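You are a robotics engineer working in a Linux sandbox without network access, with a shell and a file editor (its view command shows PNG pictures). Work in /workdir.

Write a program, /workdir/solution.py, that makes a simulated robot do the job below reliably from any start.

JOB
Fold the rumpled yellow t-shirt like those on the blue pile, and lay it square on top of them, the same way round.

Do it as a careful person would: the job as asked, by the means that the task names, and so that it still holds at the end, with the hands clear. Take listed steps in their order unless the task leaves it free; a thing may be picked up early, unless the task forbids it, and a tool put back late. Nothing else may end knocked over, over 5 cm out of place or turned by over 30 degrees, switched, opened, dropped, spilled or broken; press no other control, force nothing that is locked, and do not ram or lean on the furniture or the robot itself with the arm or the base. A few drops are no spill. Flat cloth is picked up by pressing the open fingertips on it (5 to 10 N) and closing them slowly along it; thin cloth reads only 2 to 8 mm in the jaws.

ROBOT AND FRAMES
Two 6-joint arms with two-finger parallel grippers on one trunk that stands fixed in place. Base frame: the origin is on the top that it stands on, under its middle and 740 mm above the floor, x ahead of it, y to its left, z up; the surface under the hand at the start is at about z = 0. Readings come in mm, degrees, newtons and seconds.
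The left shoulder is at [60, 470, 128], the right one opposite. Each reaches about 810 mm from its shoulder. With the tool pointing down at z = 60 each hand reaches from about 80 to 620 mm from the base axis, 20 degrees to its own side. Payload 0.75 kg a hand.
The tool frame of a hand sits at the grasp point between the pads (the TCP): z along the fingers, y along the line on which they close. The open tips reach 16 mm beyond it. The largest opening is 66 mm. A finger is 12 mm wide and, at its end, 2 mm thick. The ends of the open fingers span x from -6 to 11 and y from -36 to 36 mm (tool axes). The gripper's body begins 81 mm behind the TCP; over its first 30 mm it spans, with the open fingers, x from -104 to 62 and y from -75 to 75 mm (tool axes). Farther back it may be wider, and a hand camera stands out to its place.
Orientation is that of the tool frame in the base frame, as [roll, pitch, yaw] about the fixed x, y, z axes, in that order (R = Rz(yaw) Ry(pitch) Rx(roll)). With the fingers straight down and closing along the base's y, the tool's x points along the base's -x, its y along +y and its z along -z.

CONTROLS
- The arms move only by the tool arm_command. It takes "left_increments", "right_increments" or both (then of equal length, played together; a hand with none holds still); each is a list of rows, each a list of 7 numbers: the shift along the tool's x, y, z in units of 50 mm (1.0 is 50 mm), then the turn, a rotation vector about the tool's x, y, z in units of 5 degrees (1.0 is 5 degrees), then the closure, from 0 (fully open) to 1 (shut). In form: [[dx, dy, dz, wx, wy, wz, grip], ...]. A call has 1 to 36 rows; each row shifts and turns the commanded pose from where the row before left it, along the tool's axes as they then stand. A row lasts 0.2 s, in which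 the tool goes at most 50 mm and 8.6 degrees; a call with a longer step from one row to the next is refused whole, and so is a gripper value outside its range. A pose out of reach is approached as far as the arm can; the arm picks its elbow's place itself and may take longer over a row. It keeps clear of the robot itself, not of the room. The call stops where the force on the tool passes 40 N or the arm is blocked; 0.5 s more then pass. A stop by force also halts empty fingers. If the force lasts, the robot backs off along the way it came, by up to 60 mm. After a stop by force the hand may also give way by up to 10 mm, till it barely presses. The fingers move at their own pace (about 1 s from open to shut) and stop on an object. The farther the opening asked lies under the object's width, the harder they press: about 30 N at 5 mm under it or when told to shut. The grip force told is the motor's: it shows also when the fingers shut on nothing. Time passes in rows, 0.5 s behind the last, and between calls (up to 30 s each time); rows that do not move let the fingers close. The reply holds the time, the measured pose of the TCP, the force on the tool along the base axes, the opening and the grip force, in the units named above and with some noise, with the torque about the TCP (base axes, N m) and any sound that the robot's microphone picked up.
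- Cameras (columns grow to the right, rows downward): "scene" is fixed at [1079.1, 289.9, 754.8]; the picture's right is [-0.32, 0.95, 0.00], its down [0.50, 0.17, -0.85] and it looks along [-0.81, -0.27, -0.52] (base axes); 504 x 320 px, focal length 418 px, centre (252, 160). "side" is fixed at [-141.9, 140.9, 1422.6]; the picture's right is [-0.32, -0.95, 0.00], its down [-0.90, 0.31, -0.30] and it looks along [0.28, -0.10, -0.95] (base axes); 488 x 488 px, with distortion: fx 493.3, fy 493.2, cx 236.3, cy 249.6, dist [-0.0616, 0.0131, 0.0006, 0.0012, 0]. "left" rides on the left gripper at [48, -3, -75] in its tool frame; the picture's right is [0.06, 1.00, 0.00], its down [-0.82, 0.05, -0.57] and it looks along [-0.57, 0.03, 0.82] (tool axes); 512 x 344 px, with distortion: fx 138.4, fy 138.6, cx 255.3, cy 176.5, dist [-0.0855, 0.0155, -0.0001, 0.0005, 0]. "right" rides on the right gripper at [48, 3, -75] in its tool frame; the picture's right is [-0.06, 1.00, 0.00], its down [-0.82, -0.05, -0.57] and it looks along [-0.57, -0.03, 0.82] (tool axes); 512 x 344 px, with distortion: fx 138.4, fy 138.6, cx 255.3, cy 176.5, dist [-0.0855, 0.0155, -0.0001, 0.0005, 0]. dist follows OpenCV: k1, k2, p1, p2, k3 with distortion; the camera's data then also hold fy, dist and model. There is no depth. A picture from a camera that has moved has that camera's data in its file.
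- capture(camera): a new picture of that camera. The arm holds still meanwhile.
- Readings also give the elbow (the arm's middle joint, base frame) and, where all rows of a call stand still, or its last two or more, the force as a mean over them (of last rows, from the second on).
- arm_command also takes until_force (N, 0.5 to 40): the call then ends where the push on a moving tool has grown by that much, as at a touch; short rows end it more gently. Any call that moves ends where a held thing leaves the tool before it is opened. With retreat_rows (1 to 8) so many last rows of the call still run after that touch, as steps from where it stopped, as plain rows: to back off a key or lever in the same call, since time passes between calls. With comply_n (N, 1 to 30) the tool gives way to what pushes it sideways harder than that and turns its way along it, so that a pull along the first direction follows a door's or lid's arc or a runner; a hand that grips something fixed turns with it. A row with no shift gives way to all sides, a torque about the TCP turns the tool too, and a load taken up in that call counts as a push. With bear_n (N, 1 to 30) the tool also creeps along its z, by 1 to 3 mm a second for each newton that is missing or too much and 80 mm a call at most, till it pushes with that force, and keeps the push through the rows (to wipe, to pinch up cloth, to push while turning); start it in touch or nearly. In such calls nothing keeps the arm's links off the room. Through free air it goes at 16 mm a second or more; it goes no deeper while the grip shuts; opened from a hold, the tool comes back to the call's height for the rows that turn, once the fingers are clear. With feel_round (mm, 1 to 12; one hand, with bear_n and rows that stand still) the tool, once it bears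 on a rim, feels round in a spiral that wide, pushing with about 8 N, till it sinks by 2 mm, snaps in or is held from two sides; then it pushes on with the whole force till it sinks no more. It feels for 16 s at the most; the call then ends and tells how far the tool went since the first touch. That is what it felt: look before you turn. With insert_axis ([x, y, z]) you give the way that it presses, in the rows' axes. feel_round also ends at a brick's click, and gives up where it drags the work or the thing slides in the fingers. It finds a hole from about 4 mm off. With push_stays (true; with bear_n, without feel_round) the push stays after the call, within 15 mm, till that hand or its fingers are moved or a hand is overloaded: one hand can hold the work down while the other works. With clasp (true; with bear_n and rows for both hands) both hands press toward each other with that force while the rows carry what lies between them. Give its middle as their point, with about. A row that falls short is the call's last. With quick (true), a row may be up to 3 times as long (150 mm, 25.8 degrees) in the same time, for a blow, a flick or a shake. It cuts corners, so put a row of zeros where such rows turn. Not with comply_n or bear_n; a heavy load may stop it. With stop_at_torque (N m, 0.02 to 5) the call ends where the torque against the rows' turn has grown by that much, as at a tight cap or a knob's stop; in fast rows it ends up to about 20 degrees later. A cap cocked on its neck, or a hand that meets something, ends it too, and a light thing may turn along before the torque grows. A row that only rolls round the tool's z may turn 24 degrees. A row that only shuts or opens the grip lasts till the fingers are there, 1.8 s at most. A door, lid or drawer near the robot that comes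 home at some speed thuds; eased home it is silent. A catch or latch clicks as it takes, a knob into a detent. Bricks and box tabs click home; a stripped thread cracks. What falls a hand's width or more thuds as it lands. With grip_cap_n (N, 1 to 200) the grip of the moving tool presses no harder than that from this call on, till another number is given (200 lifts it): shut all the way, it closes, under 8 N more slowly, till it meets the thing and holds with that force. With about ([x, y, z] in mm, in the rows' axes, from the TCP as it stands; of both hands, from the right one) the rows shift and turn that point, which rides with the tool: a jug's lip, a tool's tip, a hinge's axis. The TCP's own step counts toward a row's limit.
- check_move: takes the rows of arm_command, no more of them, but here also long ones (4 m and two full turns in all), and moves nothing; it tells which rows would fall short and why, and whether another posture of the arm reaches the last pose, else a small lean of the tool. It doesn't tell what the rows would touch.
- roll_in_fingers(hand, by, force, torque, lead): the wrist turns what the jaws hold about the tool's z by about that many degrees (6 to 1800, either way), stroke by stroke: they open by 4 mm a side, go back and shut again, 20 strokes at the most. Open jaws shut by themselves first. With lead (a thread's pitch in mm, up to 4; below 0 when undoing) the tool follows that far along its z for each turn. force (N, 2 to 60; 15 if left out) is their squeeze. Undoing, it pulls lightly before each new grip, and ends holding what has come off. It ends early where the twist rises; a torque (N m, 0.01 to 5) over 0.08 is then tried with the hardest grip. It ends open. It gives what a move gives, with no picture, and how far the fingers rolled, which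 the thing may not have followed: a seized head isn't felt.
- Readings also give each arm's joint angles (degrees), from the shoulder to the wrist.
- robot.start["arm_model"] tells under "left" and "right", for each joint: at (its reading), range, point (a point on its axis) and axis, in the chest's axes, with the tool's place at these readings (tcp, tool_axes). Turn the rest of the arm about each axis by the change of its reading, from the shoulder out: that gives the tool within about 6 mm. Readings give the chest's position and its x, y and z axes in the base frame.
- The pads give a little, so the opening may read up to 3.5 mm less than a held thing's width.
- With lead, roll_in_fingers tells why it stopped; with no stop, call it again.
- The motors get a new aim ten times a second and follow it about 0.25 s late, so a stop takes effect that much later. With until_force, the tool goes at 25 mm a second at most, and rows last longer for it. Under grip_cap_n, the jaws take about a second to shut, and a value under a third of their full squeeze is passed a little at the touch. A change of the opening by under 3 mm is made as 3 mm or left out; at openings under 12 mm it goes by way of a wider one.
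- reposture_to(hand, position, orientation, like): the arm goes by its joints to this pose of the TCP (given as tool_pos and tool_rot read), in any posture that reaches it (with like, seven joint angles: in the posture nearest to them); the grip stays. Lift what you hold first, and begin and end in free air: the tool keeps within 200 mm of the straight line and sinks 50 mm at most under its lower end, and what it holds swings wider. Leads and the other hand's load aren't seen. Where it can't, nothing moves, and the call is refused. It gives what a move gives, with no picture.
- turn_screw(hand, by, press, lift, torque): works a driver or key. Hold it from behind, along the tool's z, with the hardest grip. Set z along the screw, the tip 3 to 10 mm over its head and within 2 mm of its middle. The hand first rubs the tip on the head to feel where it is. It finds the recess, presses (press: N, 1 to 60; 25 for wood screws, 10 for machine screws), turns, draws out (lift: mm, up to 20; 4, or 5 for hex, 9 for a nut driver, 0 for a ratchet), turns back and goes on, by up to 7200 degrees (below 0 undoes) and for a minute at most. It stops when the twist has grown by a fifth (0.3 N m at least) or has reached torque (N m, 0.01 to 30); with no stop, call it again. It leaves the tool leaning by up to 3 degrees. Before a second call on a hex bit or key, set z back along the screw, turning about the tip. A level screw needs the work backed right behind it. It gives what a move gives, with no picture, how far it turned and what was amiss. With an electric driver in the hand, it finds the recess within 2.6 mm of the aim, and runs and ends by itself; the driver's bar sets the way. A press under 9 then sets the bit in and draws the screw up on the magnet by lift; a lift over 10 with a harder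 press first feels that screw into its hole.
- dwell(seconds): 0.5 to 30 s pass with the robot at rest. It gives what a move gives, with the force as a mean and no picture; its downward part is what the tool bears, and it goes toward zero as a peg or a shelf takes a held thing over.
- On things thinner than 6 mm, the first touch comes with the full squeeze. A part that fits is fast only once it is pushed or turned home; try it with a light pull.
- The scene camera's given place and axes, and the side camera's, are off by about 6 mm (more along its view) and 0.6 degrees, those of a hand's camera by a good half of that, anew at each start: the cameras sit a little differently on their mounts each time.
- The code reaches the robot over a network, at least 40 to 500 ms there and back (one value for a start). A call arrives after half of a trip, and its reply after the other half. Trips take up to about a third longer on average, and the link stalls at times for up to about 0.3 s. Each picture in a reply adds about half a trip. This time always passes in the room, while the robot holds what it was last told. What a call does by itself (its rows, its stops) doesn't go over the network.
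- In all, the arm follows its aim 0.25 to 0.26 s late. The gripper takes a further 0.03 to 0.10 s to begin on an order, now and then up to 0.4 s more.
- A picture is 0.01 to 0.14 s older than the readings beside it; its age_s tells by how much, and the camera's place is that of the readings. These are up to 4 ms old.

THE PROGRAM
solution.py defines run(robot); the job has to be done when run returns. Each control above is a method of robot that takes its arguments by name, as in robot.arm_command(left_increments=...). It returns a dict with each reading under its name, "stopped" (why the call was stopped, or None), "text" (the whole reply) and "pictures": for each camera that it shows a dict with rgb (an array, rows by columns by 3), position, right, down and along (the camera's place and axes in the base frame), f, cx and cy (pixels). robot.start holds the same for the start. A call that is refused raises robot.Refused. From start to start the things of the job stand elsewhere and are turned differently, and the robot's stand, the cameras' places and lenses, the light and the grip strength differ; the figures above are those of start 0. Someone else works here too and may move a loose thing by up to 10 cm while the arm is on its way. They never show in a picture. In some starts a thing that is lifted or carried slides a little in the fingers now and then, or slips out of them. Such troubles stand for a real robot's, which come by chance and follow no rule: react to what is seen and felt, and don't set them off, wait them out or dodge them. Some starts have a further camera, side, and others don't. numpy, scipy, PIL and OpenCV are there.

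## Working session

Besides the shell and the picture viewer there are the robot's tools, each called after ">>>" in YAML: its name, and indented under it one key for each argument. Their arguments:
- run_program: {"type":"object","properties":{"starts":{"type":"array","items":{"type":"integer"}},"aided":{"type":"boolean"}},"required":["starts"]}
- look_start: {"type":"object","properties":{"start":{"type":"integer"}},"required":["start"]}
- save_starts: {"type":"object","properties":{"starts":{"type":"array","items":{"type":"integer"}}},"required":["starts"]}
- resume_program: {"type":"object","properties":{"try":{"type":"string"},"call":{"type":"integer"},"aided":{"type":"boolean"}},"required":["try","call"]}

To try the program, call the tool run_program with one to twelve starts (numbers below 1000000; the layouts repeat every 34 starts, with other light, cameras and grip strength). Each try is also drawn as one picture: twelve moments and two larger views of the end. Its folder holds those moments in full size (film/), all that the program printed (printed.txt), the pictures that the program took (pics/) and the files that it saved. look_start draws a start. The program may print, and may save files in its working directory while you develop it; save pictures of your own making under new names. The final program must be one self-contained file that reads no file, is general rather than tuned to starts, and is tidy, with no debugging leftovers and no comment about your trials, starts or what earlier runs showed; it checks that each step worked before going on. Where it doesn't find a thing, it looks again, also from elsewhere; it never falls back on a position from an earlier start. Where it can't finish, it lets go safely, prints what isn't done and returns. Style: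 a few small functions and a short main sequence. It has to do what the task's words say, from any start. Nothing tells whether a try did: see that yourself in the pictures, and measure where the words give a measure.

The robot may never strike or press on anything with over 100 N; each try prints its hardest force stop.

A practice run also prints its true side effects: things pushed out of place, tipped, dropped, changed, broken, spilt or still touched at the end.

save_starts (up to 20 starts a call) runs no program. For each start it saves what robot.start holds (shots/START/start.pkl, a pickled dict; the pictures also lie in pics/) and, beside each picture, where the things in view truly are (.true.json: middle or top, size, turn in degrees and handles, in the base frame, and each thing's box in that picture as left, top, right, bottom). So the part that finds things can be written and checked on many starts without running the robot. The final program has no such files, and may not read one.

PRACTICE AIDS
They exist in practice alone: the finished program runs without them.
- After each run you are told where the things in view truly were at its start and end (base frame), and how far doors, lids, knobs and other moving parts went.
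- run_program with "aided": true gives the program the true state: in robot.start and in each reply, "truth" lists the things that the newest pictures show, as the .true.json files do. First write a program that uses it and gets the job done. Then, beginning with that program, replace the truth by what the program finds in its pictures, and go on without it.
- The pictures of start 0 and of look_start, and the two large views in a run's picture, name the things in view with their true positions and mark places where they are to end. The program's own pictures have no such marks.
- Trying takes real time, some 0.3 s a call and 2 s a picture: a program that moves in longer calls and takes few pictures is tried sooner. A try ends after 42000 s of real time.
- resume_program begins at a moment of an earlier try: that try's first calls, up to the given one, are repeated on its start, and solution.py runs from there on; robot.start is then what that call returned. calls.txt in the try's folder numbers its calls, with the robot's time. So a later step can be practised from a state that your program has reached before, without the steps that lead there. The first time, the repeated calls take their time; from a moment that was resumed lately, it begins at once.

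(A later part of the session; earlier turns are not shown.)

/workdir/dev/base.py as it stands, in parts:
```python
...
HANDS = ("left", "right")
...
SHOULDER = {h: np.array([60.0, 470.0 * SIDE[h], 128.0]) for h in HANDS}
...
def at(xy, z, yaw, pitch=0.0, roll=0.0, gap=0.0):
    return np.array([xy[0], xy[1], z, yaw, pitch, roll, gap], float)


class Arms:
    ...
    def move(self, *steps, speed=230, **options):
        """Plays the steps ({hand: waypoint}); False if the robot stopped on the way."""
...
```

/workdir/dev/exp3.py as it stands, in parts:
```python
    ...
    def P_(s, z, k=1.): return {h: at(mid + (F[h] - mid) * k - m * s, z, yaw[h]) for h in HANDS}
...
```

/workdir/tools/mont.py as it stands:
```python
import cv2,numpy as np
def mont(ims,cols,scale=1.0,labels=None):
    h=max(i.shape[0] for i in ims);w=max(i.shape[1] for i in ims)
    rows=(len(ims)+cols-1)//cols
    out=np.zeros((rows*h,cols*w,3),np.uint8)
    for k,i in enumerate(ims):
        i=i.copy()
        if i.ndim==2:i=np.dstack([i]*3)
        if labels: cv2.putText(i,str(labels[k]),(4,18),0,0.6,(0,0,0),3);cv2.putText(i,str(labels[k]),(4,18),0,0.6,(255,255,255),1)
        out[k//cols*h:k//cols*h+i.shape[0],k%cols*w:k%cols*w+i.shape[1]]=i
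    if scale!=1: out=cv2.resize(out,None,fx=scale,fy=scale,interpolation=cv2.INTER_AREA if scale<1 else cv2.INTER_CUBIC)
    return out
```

```bash
cd /workdir; cat dev/exp3.py; cat tools/fake.py; cat tools/dm.py; ls runs
```

```text
def look(arms, hands, tag):
    best = None
    for h in hands:
        r = arms.robot.capture(camera=h); note_truth(r)
        top, w = from_above(r["pictures"][h])
        w = w * ndimage.binary_erosion(top.max(2) > 60, iterations=3) + 1e-6 * (w > 0)
        if best is None: best, weight = top, w
        else:
            best = np.where((w > weight)[..., None], top, best); weight = np.maximum(w, weight)
    m = cloth_share(best) > 0.5
    m &= (np.hypot(GRID[..., 0] - 250, GRID[..., 1]) < 400)
    m = ndimage.binary_opening(m, iterations=2)
    m = ndimage.binary_fill_holes(largest(ndimage.binary_closing(m, iterations=3)))
    img = np.ascontiguousarray(best).copy(); mark_truth(img)
    return m, img

def side(arms, tag, z=3.):
    r = arms.robot.capture(camera="side"); note_truth(r)
    img = from_above(r["pictures"]["side"], z)[0].copy(); mark_truth(img); save(tag, img)
    return img

def inset(mask, p, depth=22):
    pts = GRID[mask]
    near = pts[np.linalg.norm(pts - p, axis=1) < 50]
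    return p + unit(near.mean(0) - p) * depth

def pinch(arms, goals, gap=50, press=5):
    W = {}
    for h, (p, yaw) in goals.items():
        az = azimuth(h, p)
        yaw = az if yaw is None or radius(h, p) > 590 else az + wrap(yaw - az, 180)
        W[h] = lambda z, g, p=p, yaw=yaw: at(p, z, yaw, gap=g)
    for k in range(2):
        arms.move({h: W[h](110 if k == 0 else 60, gap) for h in W}, {h: W[h](35, gap) for h in W}, {**{h: W[h](16, gap) for h in W}, "speed": 60})
        arms.move({**{h: W[h](16, gap) for h in W}, "rows": 2}, {**{h: W[h](16, 0) for h in W}, "rows": 2}, bear_n=press)
        log("pinched", {h: arms.gap(h) for h in goals})
        W = {h: W[h] for h in W if arms.gap(h) < 1}
        if not W: return True
    return False

def release(arms, hands, gap=40):
    arms.move({h: arms.shifted(h, gap=gap) for h in hands}, {h: arms.shifted(h, dz=40, gap=gap) for h in hands}, {h: arms.shifted(h, dz=130, gap=gap) for h in hands})

def corners():
    c = np.array(TRUTH["shirt"]["own_corners"]); return [(c[1], c[2]), (c[0], c[3])]

def assign(p, q):
    def cost(l, r): return max(radius("left", l), radius("right", r)) + 0.3 * (radius("left", l) + radius("right", r))
    return cost(p, q) < cost(q, p)

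SA, SV, HA, HV = 112., 238., -212., 150.
HALF = 91.

def side_lay(arms, H, S, xl, y0, fold, gap):
    H, S = H[:2], S[:2]
    hh, sh = ("left", "right") if assign(H, S) else ("right", "left")
    P = {hh: H, sh: S}
    line = heading(P["left"] - P["right"])
    if not pinch(arms, {h: (P[h], line) for h in HANDS}, gap): return None
    a = np.array([0., SIDE[sh]]); v = np.array([-1., 0]); c = np.array([xl + HALF, y0])
    F = {sh: c + a * SA + v * SV, hh: c + a * HA + v * HV}
    e = unit(F["left"] - F["right"]); m = np.array([-e[1], e[0]])
    turn = wrap(heading(e) - line)
    yaw = {h: arms.way[h][3] + turn for h in HANDS}
    mid = (F["left"] + F["right"]) / 2
    def P_(s, z, k=1.): return {h: at(mid + (F[h] - mid) * k - m * s, z, yaw[h]) for h in HANDS}
    ok = arms.move({h: arms.shifted(h, dz=100) for h in HANDS}, P_(280, 540, 0.97), P_(480, 520), {"rows": 2})
    arms.picture("scene")
    steps = [P_(500, 450), P_(150, 165)]
    if not fold: steps += [P_(0, 28)]
    else:
        R = {sh: SV - HALF, hh: HV - HALF}
        for ang in (0, 35, 65, 90):
            k = 1 - 0.12 * np.sin(np.radians(2 * ang))
            steps.append({h: at(F[h] - v * R[h] * (1 + k * np.sin(np.radians(ang))), TIP + max(16, R[h] * k * np.cos(np.radians(ang))), yaw[h]) for h in HANDS})
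    arms.move(*steps, speed=200)
    arms.picture("scene")
    release(arms, HANDS)
    return a

def run(robot):
    try: main(robot)
    except Exception: log(_tb.format_exc()); print("crash")

def main(robot):
    arms = Arms(robot); note_truth(robot.start)
    pile = np.array(TRUTH["pile"]["centre"][:2]); pyaw = TRUTH["pile"]["yaw"]
    var = START // 34
    gap = (50, 34)[var % 2]
    home = {h: view_pose(h, [280., 0]) for h in HANDS}
    away = {h: at((230, SIDE[h] * 400), 300, -SIDE[h] * 40, gap=40) for h in HANDS}
    arms.move(home)
    m, img = look(arms, HANDS, "heap"); c = GRID[m].mean(0)
    a = "left" if c[1] > 0 else "right"; b = OTHER[a]
    yaw = azimuth(a, c)
    arms.move({a: at(c, 130, yaw, gap=66)}); m, img = look(arms, [a], "heap"); c = np.array(TRUTH["shirt"]["centre"][:2])
    arms.move({a: at(c, 130, yaw, gap=66)}, {a: at(c, 45, yaw, gap=66)}, {a: at(c, 45, yaw, gap=0)})
    for H, low in ((520, 170), (660, 330)):
        s = SIDE[a]
        top = np.array([240, -s * (30 if H < 600 else 0)]); end = top + [0, s * (H - low) * 0.95]
        yaw = -s * 60
        arms.move({a: arms.shifted(a, dz=150)}, {a: at(top, H, yaw), b: view_pose(b, [240, 0], 300)}, {"rows": 2}, {a: at(end, low, yaw), "speed": 180})
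        m, img = look(arms, [b], "tail")
        pts = GRID[m]; e = pts[(pts[:, 1] * -s).argmax()]; g = inset(m, e)
        arms.move({b: view_pose(b, g, 140)})
        m, img = look(arms, [b], "tail")
        pts = GRID[m]; e = pts[(pts[:, 1] * -s).argmax()]; g = inset(m, e); mark(img, g); save("tail", img)
        if not pinch(arms, {b: (g, None)}): return
        if H < 600:
            arms.move({a: arms.shifted(a, gap=66)}, {a: arms.shifted(a, dy=s * 40, dz=100, gap=66), b: arms.shifted(b, dz=60)})
            a, b = b, a
    y0 = -125 if pile[0] < 300 else (25 if pile[1] > 0 else 0)
    def both(x, z, half, y=y0 / 2):
        return {h: at((x, y + SIDE[h] * half), z, -SIDE[h] * 70) for h in HANDS}
    arms.move({b: arms.shifted(b, dz=100)}, both(400, 420, 220), both(480, 380, 250), both(170, 60, 250))
    release(arms, HANDS); arms.move(home)
    m, img = look(arms, HANDS, "diag"); save("diag", img); side(arms, "diagS")
    edge = outline(m)
    def hidden(p): return np.linalg.norm(edge - p[:2], axis=1).min()
    H, S = min(corners(), key=lambda k: hidden(k[0]) + hidden(k[1]) - 0.2 * np.linalg.norm(k[0] - k[1]))
    ax = side_lay(arms, H, S, 200 if y0 > -100 else 230, y0, False, gap)
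    if ax is None: return
    arms.move(home); m, img = look(arms, HANDS, "flat"); save("flat", img)
    arms.move(away); side(arms, "flatS")
    t = img.astype(float)
    up = ((t[..., 0] > 1.7 * t[..., 1]) & m).sum() > 60
    log("face up", up)
    H, S = sorted(corners(), key=lambda k: k[0][0] + k[1][0])[int(up)]
    xl = 140
    ax = side_lay(arms, H, S, xl, y0, True, gap)
    if ax is None: return
    arms.move(home); m, img = look(arms, HANDS, "f1"); save("f1", img); arms.move(away); side(arms, "f1S")
    H, S = sorted(corners(), key=lambda k: k[0][0] + k[1][0])[1]
    H, S = H[:2], S[:2]
    hh, sh = ("left", "right") if H[1] > S[1] else ("right", "left")
    P = {hh: H, sh: S}
    d = heading(S - H); d += -np.degrees(np.arctan2(SV - HV, SA - HA)) * (1 if sh == "right" else -1)
    a = direction(d); v = np.array([-a[1], a[0]]); v *= np.sign(v[0])
    log("axis", d)
    if not pinch(arms, {h: (P[h], d) for h in HANDS}, gap): return
    R = {sh: SV - HALF, hh: HV - HALF}
    steps = []
    for ang in (-65, -35, 0, 35, 65, 90):
        k = 1 - 0.12 * abs(np.sin(np.radians(2 * ang)))
        steps.append({h: at(P[h] - v * R[h] * (1 + k * np.sin(np.radians(ang))), TIP + max(18, R[h] * k * np.cos(np.radians(ang))), arms.way[h][3]) for h in HANDS})
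    arms.move(*steps, speed=170); arms.picture("scene"); release(arms, HANDS)
    arms.move(home); m, img = look(arms, HANDS, "f2"); save("f2", img); arms.move(away); side(arms, "f2S")
    hem = H - v * HV - a * 8
    hv = (var // 2) % 2
    p = hem + a * (8 if hv == 0 else 16)
    if not pinch(arms, {hh: (p, d + 90 if hv == 0 else d)}, 44 if hv == 0 else 66): return
    yaw = arms.way[hh][3]
    L = 205
    line = hem + a * 217; line = line - a * max(0, (min(100, 70 if y0 < -100 and hh == "left" else 100) - SIDE[hh] * line[1]))
    arms.move({hh: at((p + line) / 2, 150, yaw)}, {hh: at(line, L + TIP, yaw)}, {hh: at(line + a * L * 0.6, L * 0.65 + TIP, yaw)}, {hh: at(line + a * L * 0.95, 45, yaw)}, speed=170)
    arms.picture("scene"); release(arms, [hh])
    arms.move({h: view_pose(h, line + a * 100, 300) for h in HANDS}); m, img = look(arms, HANDS, "f3"); save("f3", img); arms.move(away); side(arms, "f3S")
    pts = GRID[m]; ua, uv = pts @ a, pts @ v
    p = a * (np.percentile(ua, 0.5) + 14) + v * (np.percentile(uv, 3) + np.percentile(uv, 97)) / 2
    h = "left" if pile[1] > 0 else "right"
    cdir = direction(pyaw + 90)
    turn = wrap(heading(cdir) - heading(-a))
    if not pinch(arms, {h: (p, d + 90)}, 56): return
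    yaw = arms.way[h][3]
    turn = min((turn - 360, turn, turn + 360), key=lambda t: abs(yaw + t - azimuth(h, pile)))
    log("turn", turn, yaw + turn - azimuth(h, pile))
    arms.move({h: at(p + a * 80, 150, yaw)}, {h: at(p + a * 100, 330, yaw)}, {h: at(pile + cdir * 110, 320, yaw + turn)}, {"rows": 2})
    arms.picture("scene")
    arms.move({h: at(pile + cdir * 115, 255, yaw + turn)}, {h: at(pile - cdir * 90, 75, yaw + turn)}, speed=130)
    arms.picture("scene"); release(arms, [h])
    arms.move({h: view_pose(h, pile, 300)})
    r = arms.robot.capture(camera=h); note_truth(r); img = from_above(r["pictures"][h], 50.)[0].copy(); mark_truth(img); save("end", img)
    arms.move({h: at((200, SIDE[h] * 200), 350, -SIDE[h] * 60, gap=40)}); side(arms, "endS", 50.)
    log(TRUTH["shirt"])
"""Kinematics-only stand-in for the robot, to catch crashes before a real try."""
import sys,os,pickle,json,numpy as np
from scipy.spatial.transform import Rotation as R
class Fake:
    class Refused(Exception): pass
    def __init__(s,n):
        s.start=pickle.load(open(f'/workdir/shots/{n%34}/start.pkl','rb'))
        s.start['truth']=json.load(open(f'/workdir/shots/{n%34}/pics/000_side.true.json'))['things']
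        s.r=dict(s.start)
    def arm_command(s,**k):
        s.r=dict(s.r)
        for h in('left','right'):
            rows=k.get(h+'_increments')
            if not rows: continue
            assert len(rows)<=36
            p=np.array(s.r[h+'_tool_pos']);Q=R.from_euler('xyz',s.r[h+'_tool_rot'],degrees=True)
            q=3 if k.get('quick') else 1
            for w in rows:
                w=np.array(w);assert np.linalg.norm(w[:3])<=q and np.linalg.norm(w[3:6])*5<=8.6*q and 0<=w[6]<=1
                p=p+Q.apply(w[:3]*50);Q=Q*R.from_rotvec(w[3:6]*5,degrees=True)
            s.r[h+'_tool_pos']=list(p);s.r[h+'_tool_rot']=list(Q.as_euler('xyz',degrees=True));s.r[h+'_gripper_width']=max(3,66*(1-w[6]));n=len(rows)
        s.r['t']+=n*.2+.7;s.r['text']=''
        return s.r
    def capture(s,camera): return {'pictures':{camera:s.start['pictures']['side']},'truth':s.start['truth']}
    def dwell(s,seconds): return s.r
if __name__=='__main__':
    n=int(sys.argv[1]);d=f'/tmp/fake_start{n}';os.system(f'rm -rf {d}');os.makedirs(d);os.chdir(d)
    g={};exec(compile(open('/workdir/solution.py').read(),'/workdir/solution.py','exec'),g);g['run'](Fake(n));print(open('log.txt').read()[-int(sys.argv[2]) if len(sys.argv)>2 else -1500:])
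import sys,glob,cv2,numpy as np
sys.path.insert(0,'/workdir/tools')
from mont import mont
# dm.py run starts pattern cols scale
run=sys.argv[1];starts=sys.argv[2].split(',');pat=sys.argv[3];cols=int(sys.argv[4]);sc=float(sys.argv[5])
if starts==['all']: starts=sorted([d.split('start')[1] for d in glob.glob(f'/workdir/runs/{run}_start*')],key=int)
S=[];L=[]
for s in starts:
    fs=sorted(sum([glob.glob(f'/workdir/runs/{run}_start{s}/d*{p}*.jpg') for p in pat.split(',')],[]))
    for f in fs:
        im=cv2.imread(f)
        if im.shape[:2]==(525,700): im=im[60:430,110:590]
        S.append(im);L.append(s+' '+f.split('/')[-1][1:-4])
cv2.imwrite('/workdir/view/a.png',mont(S,cols,sc,L))
003_start6
004_start0
004_start12
004_start14
004_start3
004_start6
004_start8
006_start1
006_start10
006_start11
006_start14
006_start16
006_start2
006_start4
006_start5
006_start6
006_start7
006_start8
006_start9
007_start1
007_start11
007_start13
007_start17
007_start7
```

```bash
cd /workdir; python - <<'E'
s=open('dev/exp3.py').read()
old=s[s.index("    def P_(s, z, k=1.)"):s.index("    ok = arms.move(")]
new='''    def P_(s, z, k=1.):
        while True:
            w = {h: at(mid + (F[h] - mid) * k - m * s, z, yaw[h]) for h in HANDS}
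            if all(np.linalg.norm(w[h][:3] - SHOULDER[h]) < 745 for h in HANDS) or s < 0: return w
            s -= 10
'''
s=s.replace(old,new)
open('dev/exp3.py','w').write(s)
E
cat dev/base.py dev/log.py dev/exp3.py > solution.py
for n in 12 3 4 0 17 15; do echo == $n; python tools/fake.py $n 500; done
```

```text
== 12

[    2] truth [[282.0, -216.0, 2.0], [266.0, -126.0, 2.0], [240.0, -94.0, 1.0], [254.0, -277.0, 1.0]] [127.0, -155.0, 2.0] 0.2 73.0
[    2] {'name': 'yellow t-shirt', 'centre': [222.0, -189.0, 28.0], 'corners': [[114.0, -125.0, 7.0], [204.0, -287.0, 38.0], [301.0, -280.0, 13.0], [254.0, -82.0, 11.0]], 'top_z': 73.0, 'own_corners': [[282.0, -216.0, 2.0], [266.0, -126.0, 2.0], [240.0, -94.0, 1.0], [254.0, -277.0, 1.0]], 'lies_open': 0.2, 'neck': [127.0, -155.0, 2.0], 'box': [308, 225, 391, 305]}

== 3
crash
02, in track
    now = {h: self.place(h, way[h] + share * (goal[h] - way[h])) for h in hands}
              ~~~~~~~~~~^^^^^^^^^^^^^^^^^^^^^^^^^^^^^^^^^^^^^^^^
  File "/workdir/solution.py", line 116, in place
    return way[:3].copy(), attitude(hand, way)
                           ~~~~~~~~^^^^^^^^^^^
  File "/workdir/solution.py", line 61, in attitude
    raise ValueError("out of reach: %s %s" % (hand, np.round(pose)))
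ValueError: out of reach: left [ -31. -319.   34.  -44.    0.    0.    0.]


== 4
 F[1, 0, 0]  ['']
[    2] truth [[313.0, 51.0, 2.0], [343.0, 137.0, 2.0], [335.0, 178.0, 1.0], [259.0, 11.0, 1.0]] [206.0, 180.0, 2.0] 0.2 73.0
[    2] {'name': 'yellow t-shirt', 'centre': [273.0, 103.0, 28.0], 'corners': [[210.0, 212.0, 7.0], [210.0, 26.0, 38.0], [299.0, -14.0, 13.0], [353.0, 182.0, 11.0]], 'top_z': 73.0, 'own_corners': [[313.0, 51.0, 2.0], [343.0, 137.0, 2.0], [335.0, 178.0, 1.0], [259.0, 11.0, 1.0]], 'lies_open': 0.2, 'neck': [206.0, 180.0, 2.0], 'box': [171, 304, 306, 418]}

== 0
  ['']
[    2] truth [[40.0, -199.0, 2.0], [131.0, -213.0, 2.0], [169.0, -199.0, 1.0], [-8.0, -152.0, 1.0]] [149.0, -72.0, 2.0] 0.2 73.0
[    2] {'name': 'yellow t-shirt', 'centre': [85.0, -151.0, 28.0], 'corners': [[182.0, -70.0, 7.0], [-1.0, -102.0, 38.0], [-26.0, -196.0, 13.0], [177.0, -216.0, 11.0]], 'top_z': 73.0, 'own_corners': [[40.0, -199.0, 2.0], [131.0, -213.0, 2.0], [169.0, -199.0, 1.0], [-8.0, -152.0, 1.0]], 'lies_open': 0.2, 'neck': [149.0, -72.0, 2.0], 'box': [266, 256, 341, 330]}

== 17
.0 F[1, 0, 1]  ['']
[    2] truth [[222.0, -2.0, 2.0], [278.0, 71.0, 2.0], [284.0, 111.0, 1.0], [158.0, -23.0, 1.0]] [162.0, 154.0, 2.0] 0.2 73.0
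[    2] {'name': 'yellow t-shirt', 'centre': [202.0, 60.0, 28.0], 'corners': [[176.0, 184.0, 7.0], [117.0, 8.0, 38.0], [189.0, -59.0, 13.0], [302.0, 110.0, 11.0]], 'top_z': 73.0, 'own_corners': [[222.0, -2.0, 2.0], [278.0, 71.0, 2.0], [284.0, 111.0, 1.0], [158.0, -23.0, 1.0]], 'lies_open': 0.2, 'neck': [162.0, 154.0, 2.0], 'box': [121, 209, 218, 285]}

== 15
crash
02, in track
    now = {h: self.place(h, way[h] + share * (goal[h] - way[h])) for h in hands}
              ~~~~~~~~~~^^^^^^^^^^^^^^^^^^^^^^^^^^^^^^^^^^^^^^^^
  File "/workdir/solution.py", line 116, in place
    return way[:3].copy(), attitude(hand, way)
                           ~~~~~~~~^^^^^^^^^^^
  File "/workdir/solution.py", line 61, in attitude
    raise ValueError("out of reach: %s %s" % (hand, np.round(pose)))
ValueError: out of reach: left [ 219. -303.   59.  -73.    0.    0.    0.]
```

>>> run_program:
  starts: [1,4,12,36,42,55,73,82,81,111,119,118]
  aided: true

```text
start 1: the program ran to its end; ended at 138 s after 55 calls; force stops 0; side effects: sale tee is still touched; picture: runs/008_start1/film.png
truly, at the start (base frame, mm): yellow t-shirt middle [166.0, -180.0, 28.0], its own corners (two of the hem, then the upper outer ends) [[127.0, -233.0, 2.0], [219.0, -236.0, 2.0], [255.0, -217.0, 1.0], [73.0, -192.0, 1.0]], the middle of its top edge [220.0, -93.0, 2.0], 20% lying open; folded blue t-shirt middle [485.0, -441.0, 31.0], turned -44.0 degrees; folded blue t-shirt middle [491.0, -448.0, 10.0], turned -46.0 degrees
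truly, at the end (base frame, mm): yellow t-shirt middle [297.0, -13.0, 9.0], its own corners (two of the hem, then the upper outer ends) [[328.0, 158.0, 5.0], [188.0, 204.0, 5.0], [307.0, -116.0, 18.0], [506.0, -98.0, 1.0]], the middle of its top edge [269.0, -197.0, 2.0], 61% lying open; sale sign middle [728.0, -262.0, 71.0], turned -45.0 degrees; folded blue t-shirt middle [485.0, -441.0, 31.0], turned -44.0 degrees; folded blue t-shirt middle [491.0, -448.0, 10.0], turned -46.0 degrees

start 4: the program ran to its end; ended at 196 s after 80 calls; force stops 0; side effects: none; picture: runs/008_start4/film.png
truly, at the start (base frame, mm): yellow t-shirt middle [273.0, 103.0, 28.0], its own corners (two of the hem, then the upper outer ends) [[313.0, 51.0, 2.0], [343.0, 137.0, 2.0], [335.0, 178.0, 1.0], [259.0, 11.0, 1.0]], the middle of its top edge [206.0, 180.0, 2.0], 20% lying open; folded blue t-shirt middle [512.0, 414.0, 31.0], turned 46.0 degrees; folded blue t-shirt middle [518.0, 420.0, 10.0], turned 44.0 degrees
truly, at the end (base frame, mm): yellow t-shirt middle [423.0, 403.0, 45.0], its own corners (two of the hem, then the upper outer ends) [[392.0, 321.0, 16.0], [289.0, 371.0, 11.0], [497.0, 334.0, 43.0], [405.0, 313.0, 10.0]], the middle of its top edge [519.0, 470.0, 48.0], 30% lying open

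start 12: the program ran to its end; ended at 197 s after 80 calls; force stops 1, the hardest at 40 N; side effects: none; picture: runs/008_start12/film.png
truly, at the start (base frame, mm): yellow t-shirt middle [222.0, -189.0, 28.0], its own corners (two of the hem, then the upper outer ends) [[282.0, -216.0, 2.0], [266.0, -126.0, 2.0], [240.0, -94.0, 1.0], [254.0, -277.0, 1.0]], the middle of its top edge [127.0, -155.0, 2.0], 20% lying open; folded blue t-shirt middle [219.0, 205.0, 31.0], turned 91.0 degrees; folded blue t-shirt middle [220.0, 213.0, 10.0], turned 89.0 degrees
truly, at the end (base frame, mm): yellow t-shirt middle [189.0, 168.0, 57.0], its own corners (two of the hem, then the upper outer ends) [[132.0, 129.0, 96.0], [286.0, 213.0, 64.0], [142.0, 92.0, 67.0], [201.0, 92.0, 29.0]], the middle of its top edge [188.0, 77.0, 2.0], 26% lying open; folded blue t-shirt middle [219.0, 205.0, 31.0], turned 91.0 degrees; folded blue t-shirt middle [220.0, 213.0, 10.0], turned 89.0 degrees; sale sign middle [-80.0, 250.0, 71.0], turned 90.0 degrees

start 36: the program ran to its end; ended at 149 s after 53 calls; force stops 0; side effects: sale tee is still touched; picture: runs/008_start36/film.png
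truly, at the start (base frame, mm): yellow t-shirt middle [143.0, -123.0, 28.0], its own corners (two of the hem, then the upper outer ends) [[81.0, -143.0, 2.0], [153.0, -200.0, 2.0], [194.0, -205.0, 1.0], [60.0, -79.0, 1.0]], the middle of its top edge [237.0, -84.0, 2.0], 20% lying open; folded blue t-shirt middle [485.0, -441.0, 31.0], turned -44.0 degrees; folded blue t-shirt middle [491.0, -448.0, 10.0], turned -46.0 degrees
truly, at the end (base frame, mm): yellow t-shirt middle [299.0, 2.0, 6.0], its own corners (two of the hem, then the upper outer ends) [[440.0, -197.0, 1.0], [200.0, -222.0, 18.0], [299.0, 105.0, 13.0], [464.0, 100.0, 1.0]], the middle of its top edge [261.0, 196.0, 2.0], 75% lying open; folded blue t-shirt middle [485.0, -441.0, 31.0], turned -44.0 degrees; folded blue t-shirt middle [491.0, -448.0, 10.0], turned -46.0 degrees; sale sign middle [728.0, -262.0, 71.0], turned -45.0 degrees

start 42: the program ran to its end; ended at 86 s after 37 calls; force stops 0; side effects: none; picture: runs/008_start42/film.png
truly, at the start (base frame, mm): yellow t-shirt middle [236.0, 33.0, 28.0], its own corners (two of the hem, then the upper outer ends) [[262.0, -27.0, 2.0], [311.0, 50.0, 2.0], [313.0, 91.0, 1.0], [200.0, -53.0, 1.0]], the middle of its top edge [188.0, 123.0, 2.0], 20% lying open; folded blue t-shirt middle [512.0, 414.0, 31.0], turned 46.0 degrees; sale sign middle [332.0, 658.0, 71.0], turned 45.0 degrees; folded blue t-shirt middle [518.0, 420.0, 10.0], turned 44.0 degrees
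truly, at the end (base frame, mm): yellow t-shirt middle [436.0, 253.0, 23.0], its own corners (two of the hem, then the upper outer ends) [[453.0, 277.0, 1.0], [414.0, 324.0, 2.0], [405.0, 318.0, 18.0], [462.0, 158.0, 1.0]], the middle of its top edge [393.0, 221.0, 2.0], 20% lying open; sale sign middle [332.0, 658.0, 71.0], turned 45.0 degrees; folded blue t-shirt middle [512.0, 414.0, 31.0], turned 46.0 degrees; folded blue t-shirt middle [518.0, 420.0, 10.0], turned 44.0 degrees
crash

start 55: the program ran to its end; ended at 74 s after 29 calls; force stops 0; side effects: sale tee on the floor; picture: runs/008_start55/film.png
truly, at the start (base frame, mm): yellow t-shirt middle [157.0, -238.0, 28.0], its own corners (two of the hem, then the upper outer ends) [[222.0, -250.0, 2.0], [185.0, -166.0, 2.0], [152.0, -142.0, 1.0], [209.0, -316.0, 1.0]], the middle of its top edge [56.0, -228.0, 2.0], 20% lying open; folded blue t-shirt middle [119.0, 205.0, 31.0], turned 91.0 degrees; folded blue t-shirt middle [120.0, 213.0, 10.0], turned 89.0 degrees
truly, at the end (base frame, mm): folded blue t-shirt middle [119.0, 214.0, 10.0], turned 89.0 degrees; folded blue t-shirt middle [118.0, 205.0, 31.0], turned 91.0 degrees

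start 73: the program ran to its end; ended at 125 s after 70 calls; force stops 0; side effects: none; picture: runs/008_start73/film.png
truly, at the start (base frame, mm): yellow t-shirt middle [156.0, -196.0, 28.0], its own corners (two of the hem, then the upper outer ends) [[91.0, -207.0, 2.0], [154.0, -274.0, 2.0], [193.0, -285.0, 1.0], [81.0, -140.0, 1.0]], the middle of its top edge [255.0, -173.0, 2.0], 20% lying open; folded blue t-shirt middle [485.0, -441.0, 31.0], turned -44.0 degrees; folded blue t-shirt middle [491.0, -447.0, 10.0], turned -46.0 degrees
truly, at the end (base frame, mm): yellow t-shirt middle [341.0, 80.0, 13.0], its own corners (two of the hem, then the upper outer ends) [[391.0, 188.0, 2.0], [230.0, 211.0, 2.0], [259.0, 189.0, 23.0], [528.0, -67.0, 3.0]], the middle of its top edge [334.0, -37.0, 12.0], 50% lying open; folded blue t-shirt middle [485.0, -441.0, 31.0], turned -44.0 degrees; folded blue t-shirt middle [491.0, -447.0, 10.0], turned -46.0 degrees
crash

start 82: the program ran to its end; ended at 136 s after 53 calls; force stops 2, the hardest at 50 N; side effects: sale tee is still touched; picture: runs/008_start82/film.png
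truly, at the start (base frame, mm): yellow t-shirt middle [230.0, 131.0, 28.0], its own corners (two of the hem, then the upper outer ends) [[238.0, 66.0, 2.0], [307.0, 127.0, 2.0], [320.0, 166.0, 1.0], [172.0, 58.0, 1.0]], the middle of its top edge [209.0, 231.0, 2.0], 21% lying open; folded blue t-shirt middle [512.0, 414.0, 31.0], turned 46.0 degrees; folded blue t-shirt middle [518.0, 420.0, 10.0], turned 44.0 degrees
truly, at the end (base frame, mm): yellow t-shirt middle [343.0, -81.0, 13.0], its own corners (two of the hem, then the upper outer ends) [[419.0, -149.0, 15.0], [333.0, -287.0, 18.0], [304.0, -208.0, 20.0], [438.0, 151.0, 6.0]], the middle of its top edge [318.0, 3.0, 32.0], 50% lying open; folded blue t-shirt middle [512.0, 414.0, 31.0], turned 46.0 degrees; folded blue t-shirt middle [518.0, 420.0, 10.0], turned 44.0 degrees

start 81: the program ran to its end; ended at 72 s after 29 calls; force stops 0; side effects: sale tee is still touched; picture: runs/008_start81/film.png
truly, at the start (base frame, mm): yellow t-shirt middle [167.0, -79.0, 28.0], its own corners (two of the hem, then the upper outer ends) [[109.0, -109.0, 2.0], [190.0, -154.0, 2.0], [230.0, -153.0, 1.0], [79.0, -49.0, 1.0]], the middle of its top edge [254.0, -26.0, 2.0], 20% lying open; folded blue t-shirt middle [415.0, -370.0, 31.0], turned -44.0 degrees; folded blue t-shirt middle [420.0, -377.0, 10.0], turned -46.0 degrees
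truly, at the end (base frame, mm): yellow t-shirt middle [218.0, 1.0, 9.0], its own corners (two of the hem, then the upper outer ends) [[359.0, -120.0, 6.0], [217.0, -238.0, 4.0], [309.0, 46.0, 10.0], [282.0, 182.0, 7.0]], the middle of its top edge [136.0, 168.0, 27.0], 54% lying open; folded blue t-shirt middle [415.0, -370.0, 31.0], turned -44.0 degrees; folded blue t-shirt middle [420.0, -377.0, 10.0], turned -46.0 degrees; sale sign middle [658.0, -191.0, 71.0], turned -45.0 degrees

start 111: the program ran to its end; ended at 53 s after 25 calls; force stops 0; side effects: none; picture: runs/008_start111/film.png
truly, at the start (base frame, mm): yellow t-shirt middle [180.0, -195.0, 28.0], its own corners (two of the hem, then the upper outer ends) [[125.0, -229.0, 2.0], [208.0, -267.0, 2.0], [249.0, -263.0, 1.0], [90.0, -171.0, 1.0]], the middle of its top edge [263.0, -135.0, 2.0], 21% lying open; folded blue t-shirt middle [485.0, -441.0, 31.0], turned -44.0 degrees; folded blue t-shirt middle [491.0, -448.0, 10.0], turned -46.0 degrees
truly, at the end (base frame, mm): yellow t-shirt middle [447.0, -239.0, 29.0], its own corners (two of the hem, then the upper outer ends) [[337.0, -241.0, 2.0], [432.0, -291.0, 46.0], [494.0, -327.0, 48.0], [489.0, -207.0, 3.0]], the middle of its top edge [515.0, -156.0, 17.0], 19% lying open
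crash

start 119: the program ran to its end; ended at 141 s after 55 calls; force stops 0; side effects: sale tee is still touched; picture: runs/008_start119/film.png
truly, at the start (base frame, mm): yellow t-shirt middle [202.0, 60.0, 28.0], its own corners (two of the hem, then the upper outer ends) [[222.0, -2.0, 2.0], [278.0, 71.0, 2.0], [284.0, 111.0, 1.0], [158.0, -23.0, 1.0]], the middle of its top edge [162.0, 154.0, 2.0], 20% lying open; folded blue t-shirt middle [441.0, 344.0, 31.0], turned 46.0 degrees; folded blue t-shirt middle [448.0, 349.0, 10.0], turned 44.0 degrees; sale sign middle [262.0, 587.0, 71.0], turned 45.0 degrees
truly, at the end (base frame, mm): yellow t-shirt middle [308.0, -3.0, 5.0], its own corners (two of the hem, then the upper outer ends) [[206.0, 232.0, 25.0], [422.0, 207.0, 1.0], [519.0, -133.0, -17.0], [315.0, -83.0, 18.0]], the middle of its top edge [274.0, -196.0, 2.0], 80% lying open; folded blue t-shirt middle [441.0, 346.0, 31.0], turned 48.0 degrees; folded blue t-shirt middle [447.0, 350.0, 10.0], turned 44.0 degrees; sale sign middle [262.0, 587.0, 71.0], turned 45.0 degrees

start 118: the program ran to its end; ended at 69 s after 29 calls; force stops 0; side effects: sale tee is still touched; picture: runs/008_start118/film.png
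truly, at the start (base frame, mm): yellow t-shirt middle [270.0, 119.0, 28.0], its own corners (two of the hem, then the upper outer ends) [[322.0, 80.0, 2.0], [327.0, 172.0, 2.0], [309.0, 208.0, 1.0], [282.0, 27.0, 1.0]], the middle of its top edge [184.0, 174.0, 2.0], 20% lying open; folded blue t-shirt middle [512.0, 414.0, 31.0], turned 46.0 degrees; folded blue t-shirt middle [518.0, 420.0, 10.0], turned 44.0 degrees
truly, at the end (base frame, mm): yellow t-shirt middle [218.0, 41.0, 8.0], its own corners (two of the hem, then the upper outer ends) [[327.0, 91.0, 8.0], [171.0, 287.0, 20.0], [387.0, 95.0, 1.0], [167.0, -160.0, 12.0]], the middle of its top edge [268.0, -123.0, 2.0], 55% lying open; folded blue t-shirt middle [512.0, 414.0, 31.0], turned 46.0 degrees; folded blue t-shirt middle [518.0, 420.0, 10.0], turned 44.0 degrees
```

```bash
cd /workdir; python tools/dm.py 008 all diagS,flatS 6 0.62; for s in 1 36; do echo == $s; cut -c1-200 runs/008_start$s/log.txt | tail -32; done
```

```text
== 1
[ 1190] truth [[290.0, -57.0, 2.0], [171.0, -258.0, 2.0], [457.0, -107.0, 1.0], [146.0, 239.0, 14.0]] [360.0, 132.0, 2.0] 0.7 31.0
[ 1213] t=62.0 | l [149, 237, 29] e[3, -2, 13] w50.0 F[1, -1, 3] | r [296, -58, 22] e[6, -1, 6] w49.0 F[-2, -4, 10]  
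[ 1395] t=68.8 | l [150, 237, 21] e[4, -2, 5] w2.2 F[0, -1, 7] | r [295, -58, 21] e[5, -1, 5] w6.8 F[-2, -2, 6]  
[ 1395] pinched {'left': 2.2, 'right': 6.8}
[ 1483] t=74.1 | l [474, 224, 527] e[-3, -3, 7] w2.2 F[0, -1, 3] | r [565, -90, 513] e[-1, 7, -7] w6.1 F[-9, -6, -6]  
[ 1579] t=79.7 | l [58, 112, 27] e[5, 0, -1] w2.2 F[1, 0, 2] | r [149, -214, 29] e[8, -2, 1] w4.3 F[2, 3, 0]  
[ 1613] t=81.7 | l [57, 117, 147] e[4, 5, -11] w40.0 F[0, 0, -2] | r [143, -214, 152] e[2, -2, -6] w40.3 F[1, 0, -2]  
[ 1615] t=84.0 | l [186, 194, 396] e[-2, -3, -4] w65.5 F[0, 0, -2] | r [186, -197, 395] e[-2, 0, -5] w65.9 F[0, -1, -4]  
[ 1616] truth [[153.0, -203.0, 11.0], [347.0, -218.0, 2.0], [294.0, -267.0, 7.0], [54.0, 110.0, 10.0]] [244.0, -57.0, 2.0] 0.4 42.0
[ 1617] t=86.4 | l [230, 396, 303] e[0, -4, 3] w39.6 F[2, -2, 3] | r [230, -399, 305] e[0, 1, 5] w40.3 F[3, 1, 2]  
[ 1618] truth [[153.0, -203.0, 11.0], [347.0, -218.0, 2.0], [294.0, -267.0, 7.0], [54.0, 110.0, 10.0]] [244.0, -57.0, 2.0] 0.4 42.0
[ 1618] face up True
[ 1632] t=91.5 | l [354, -218, 20] e[6, 0, 4] w48.6 F[-6, 16, 6] | r [298, -273, 21] e[4, -6, 5] w49.7 F[-1, -5, 10]  
[ 1689] t=94.2 | l [353, -220, 20] e[6, -2, 4] w1.1 F[-6, 16, 5] | r [298, -272, 19] e[4, -5, 3] w0.0 F[-1, -3, 8]  
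[ 1689] pinched {'left': 1.1, 'right': 0.0}
[ 1715] t=95.6 | r [299, -274, 22] e[5, -7, 6] w50.4 F[-1, -6, 8]  
[ 1877] t=102.5 | r [300, -273, 20] e[6, -6, 4] w4.0 F[0, -3, 8]  
[ 1877] pinched {'left': 1.1, 'right': 4.0}
[ 1977] t=107.9 | l [540, 79, 519] e[-5, -8, -1] w0.7 F[-3, 2, -2] | r [455, -237, 520] e[-1, 1, 0] w2.2 F[-6, -3, -9]  
[ 2119] t=114.5 | l [202, 210, 33] e[3, -2, 1] w0.7 F[-1, 1, 2] | r [288, -116, 32] e[1, -4, 0] w2.2 F[-3, -4, 1]  
[ 2169] t=117.0 | l [205, 210, 153] e[6, -2, -9] w40.0 F[0, 1, -3] | r [290, -116, 152] e[3, -4, -10] w40.0 F[0, 1, -2]  
[ 2170] t=118.8 | l [188, 191, 392] e[0, -6, -8] w65.9 F[-1, 0, -4] | r [191, -202, 395] e[4, -4, -5] w65.5 F[1, -1, -3]  
[ 2172] truth [[329.0, 158.0, 7.0], [177.0, 208.0, 5.0], [274.0, -119.0, 18.0], [472.0, -110.0, 10.0]] [226.0, -196.0, 2.0] 0.62 42.0
[ 2174] t=121.1 | l [230, 394, 305] e[0, -6, 5] w40.0 F[3, -2, 2] | r [230, -401, 302] e[0, -1, 2] w40.3 F[2, 1, 2]  
[ 2175] truth [[329.0, 158.0, 7.0], [177.0, 208.0, 5.0], [274.0, -119.0, 18.0], [472.0, -110.0, 10.0]] [226.0, -196.0, 2.0] 0.62 42.0
[ 2175] axis -77.11166635882189
[ 2189] t=124.8 | l [334, 154, 20] e[5, -4, 4] w49.0 F[-1, -1, 4] | r [478, -113, 20] e[6, -3, 4] w50.4 F[2, 1, 7]  
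[ 2350] t=131.6 | l [333, 154, 20] e[4, -4, 4] w5.0 F[-2, -1, 7] | r [478, -112, 19] e[6, -2, 3] w0.0 F[1, 1, 7]  
[ 2350] pinched {'left': 5.0, 'right': 0.0}
[ 2390] t=133.1 | r [477, -112, 20] e[5, -2, 4] w50.0 F[3, 3, 10]  
[ 2558] t=138.3 | r [477, -111, 19] e[5, -1, 3] w0.0 F[3, 3, 9]  
[ 2558] pinched {'left': 5.0, 'right': 0.0}
== 36
[ 1340] t=66.3 | l [169, 254, 182] e[-1, 4, -8] w40.1 F[0, 0, -2] | r [171, -252, 180] e[1, -2, -10] w40.3 F[1, 0, -3]  
[ 1341] t=68.4 | l [186, 199, 395] e[-2, 2, -5] w66.1 F[0, 3, -4] | r [187, -199, 392] e[-1, -2, -8] w65.9 F[0, -3, -4]  
[ 1343] truth [[281.0, -81.0, 2.0], [177.0, -282.0, 3.0], [424.0, -151.0, 3.0], [108.0, 149.0, 7.0]] [321.0, 77.0, 2.0] 0.6 45.0
[ 1344] truth [[281.0, -81.0, 2.0], [177.0, -282.0, 3.0], [424.0, -151.0, 3.0], [108.0, 149.0, 7.0]] [321.0, 77.0, 2.0] 0.6 45.0
[ 1358] t=75.0 | l [424, -150, 16] e[0, 1, 0] w34.4 F[-2, 5, 3] | r [179, -282, 20] e[2, 0, 4] w35.6 F[-1, -2, 10]  
[ 1426] t=78.5 | l [428, -156, 16] e[4, -5, 0] w2.7 F[-7, 10, 6] | r [178, -281, 20] e[1, 1, 4] w2.5 F[-2, 0, 7]  
[ 1426] pinched {'left': 2.7, 'right': 2.5}
[ 1522] t=84.7 | l [478, 218, 516] e[0, -9, -4] w2.3 F[1, -2, 5] | r [563, -89, 511] e[-2, 7, -9] w2.5 F[-7, -4, -6]  
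[ 1622] t=91.2 | l [62, 106, 23] e[9, -6, -5] w2.3 F[2, -2, 3] | r [143, -210, 31] e[2, 2, 3] w2.5 F[1, 4, -1]  
[ 1686] t=95.1 | l [59, 112, 136] e[6, 0, -22] w40.3 F[0, 0, -3] | r [140, -216, 151] e[-1, -4, -7] w39.4 F[0, 0, -2]  
[ 1692] t=98.6 | l [189, 190, 386] e[1, -7, -14] w64.1 F[-1, 0, -3] | r [186, -199, 396] e[-1, -1, -4] w63.5 F[-1, -3, -4]  
[ 1695] truth [[423.0, -192.0, 2.0], [151.0, -196.0, 17.0], [31.0, 89.0, 17.0], [480.0, 108.0, 8.0]] [238.0, 168.0, 2.0] 0.88 28.0
[ 1696] t=102.4 | l [233, 394, 294] e[3, -6, -6] w40.1 F[2, -2, 3] | r [228, -398, 304] e[-2, 2, 4] w40.1 F[1, 0, 2]  
[ 1697] truth [[423.0, -192.0, 2.0], [151.0, -196.0, 17.0], [31.0, 89.0, 17.0], [480.0, 108.0, 8.0]] [238.0, 168.0, 2.0] 0.88 28.0
[ 1697] face up False
[ 1709] t=107.0 | l [39, 86, 19] e[8, -2, 3] w33.7 F[0, 3, 12] | r [154, -196, 19] e[3, 0, 3] w34.0 F[1, 0, 5]  ["left hand out of reach, approached as far as the arm can: row 14 (row 14: the arm woul
[ 1756] t=109.8 | l [40, 87, 17] e[9, -2, 1] w2.9 F[0, 4, 10] | r [153, -196, 19] e[2, 0, 3] w2.0 F[0, 1, 7]  
[ 1756] pinched {'left': 2.9, 'right': 2.0}
[ 1839] t=115.7 | l [454, 232, 524] e[-2, -6, 4] w2.9 F[-2, 0, 0] | r [543, -82, 512] e[-1, 4, -8] w1.6 F[-7, -5, -6]  
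[ 1975] t=123.3 | l [289, 113, 31] e[2, 1, -1] w2.9 F[-4, 4, 0] | r [197, -216, 31] e[-2, -4, -1] w1.6 F[-2, -4, 1]  
[ 2028] t=126.2 | l [291, 112, 149] e[4, 0, -13] w39.8 F[-1, 0, -4] | r [197, -215, 156] e[-2, -3, -6] w39.8 F[1, 0, -3]  
[ 2033] t=128.6 | l [192, 193, 390] e[5, -5, -10] w65.5 F[1, 1, -4] | r [188, -196, 393] e[0, 1, -7] w66.1 F[1, -1, -3]  
[ 2035] truth [[439.0, -200.0, 2.0], [199.0, -221.0, 19.0], [298.0, 106.0, 13.0], [458.0, 99.0, 1.0]] [258.0, 197.0, 2.0] 0.76 29.0
[ 2037] t=132.5 | l [232, 393, 302] e[2, -7, 2] w40.0 F[2, -2, 4] | r [227, -399, 301] e[-3, 1, 1] w40.3 F[2, 1, 2]  
[ 2038] truth [[439.0, -200.0, 2.0], [199.0, -221.0, 19.0], [298.0, 106.0, 13.0], [458.0, 99.0, 1.0]] [258.0, 197.0, 2.0] 0.76 29.0
[ 2038] axis 101.55926834835005
[ 2053] t=137.1 | l [468, 100, 22] e[10, 0, 6] w34.0 F[1, -1, 5] | r [439, -201, 19] e[0, -1, 3] w34.4 F[0, -1, 3]  
[ 2251] t=144.2 | l [464, 96, 21] e[6, -3, 5] w4.3 F[1, -2, 6] | r [444, -200, 15] e[5, 0, -1] w0.2 F[5, 2, 7]  
[ 2251] pinched {'left': 4.3, 'right': 0.2}
[ 2291] t=146.0 | r [440, -202, 16] e[1, -2, 0] w33.7 F[-1, -2, 11]  
[ 2354] t=148.8 | r [441, -201, 16] e[2, -1, 0] w0.0 F[0, -1, 8]  
[ 2354] pinched {'left': 4.3, 'right': 0.0}
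```

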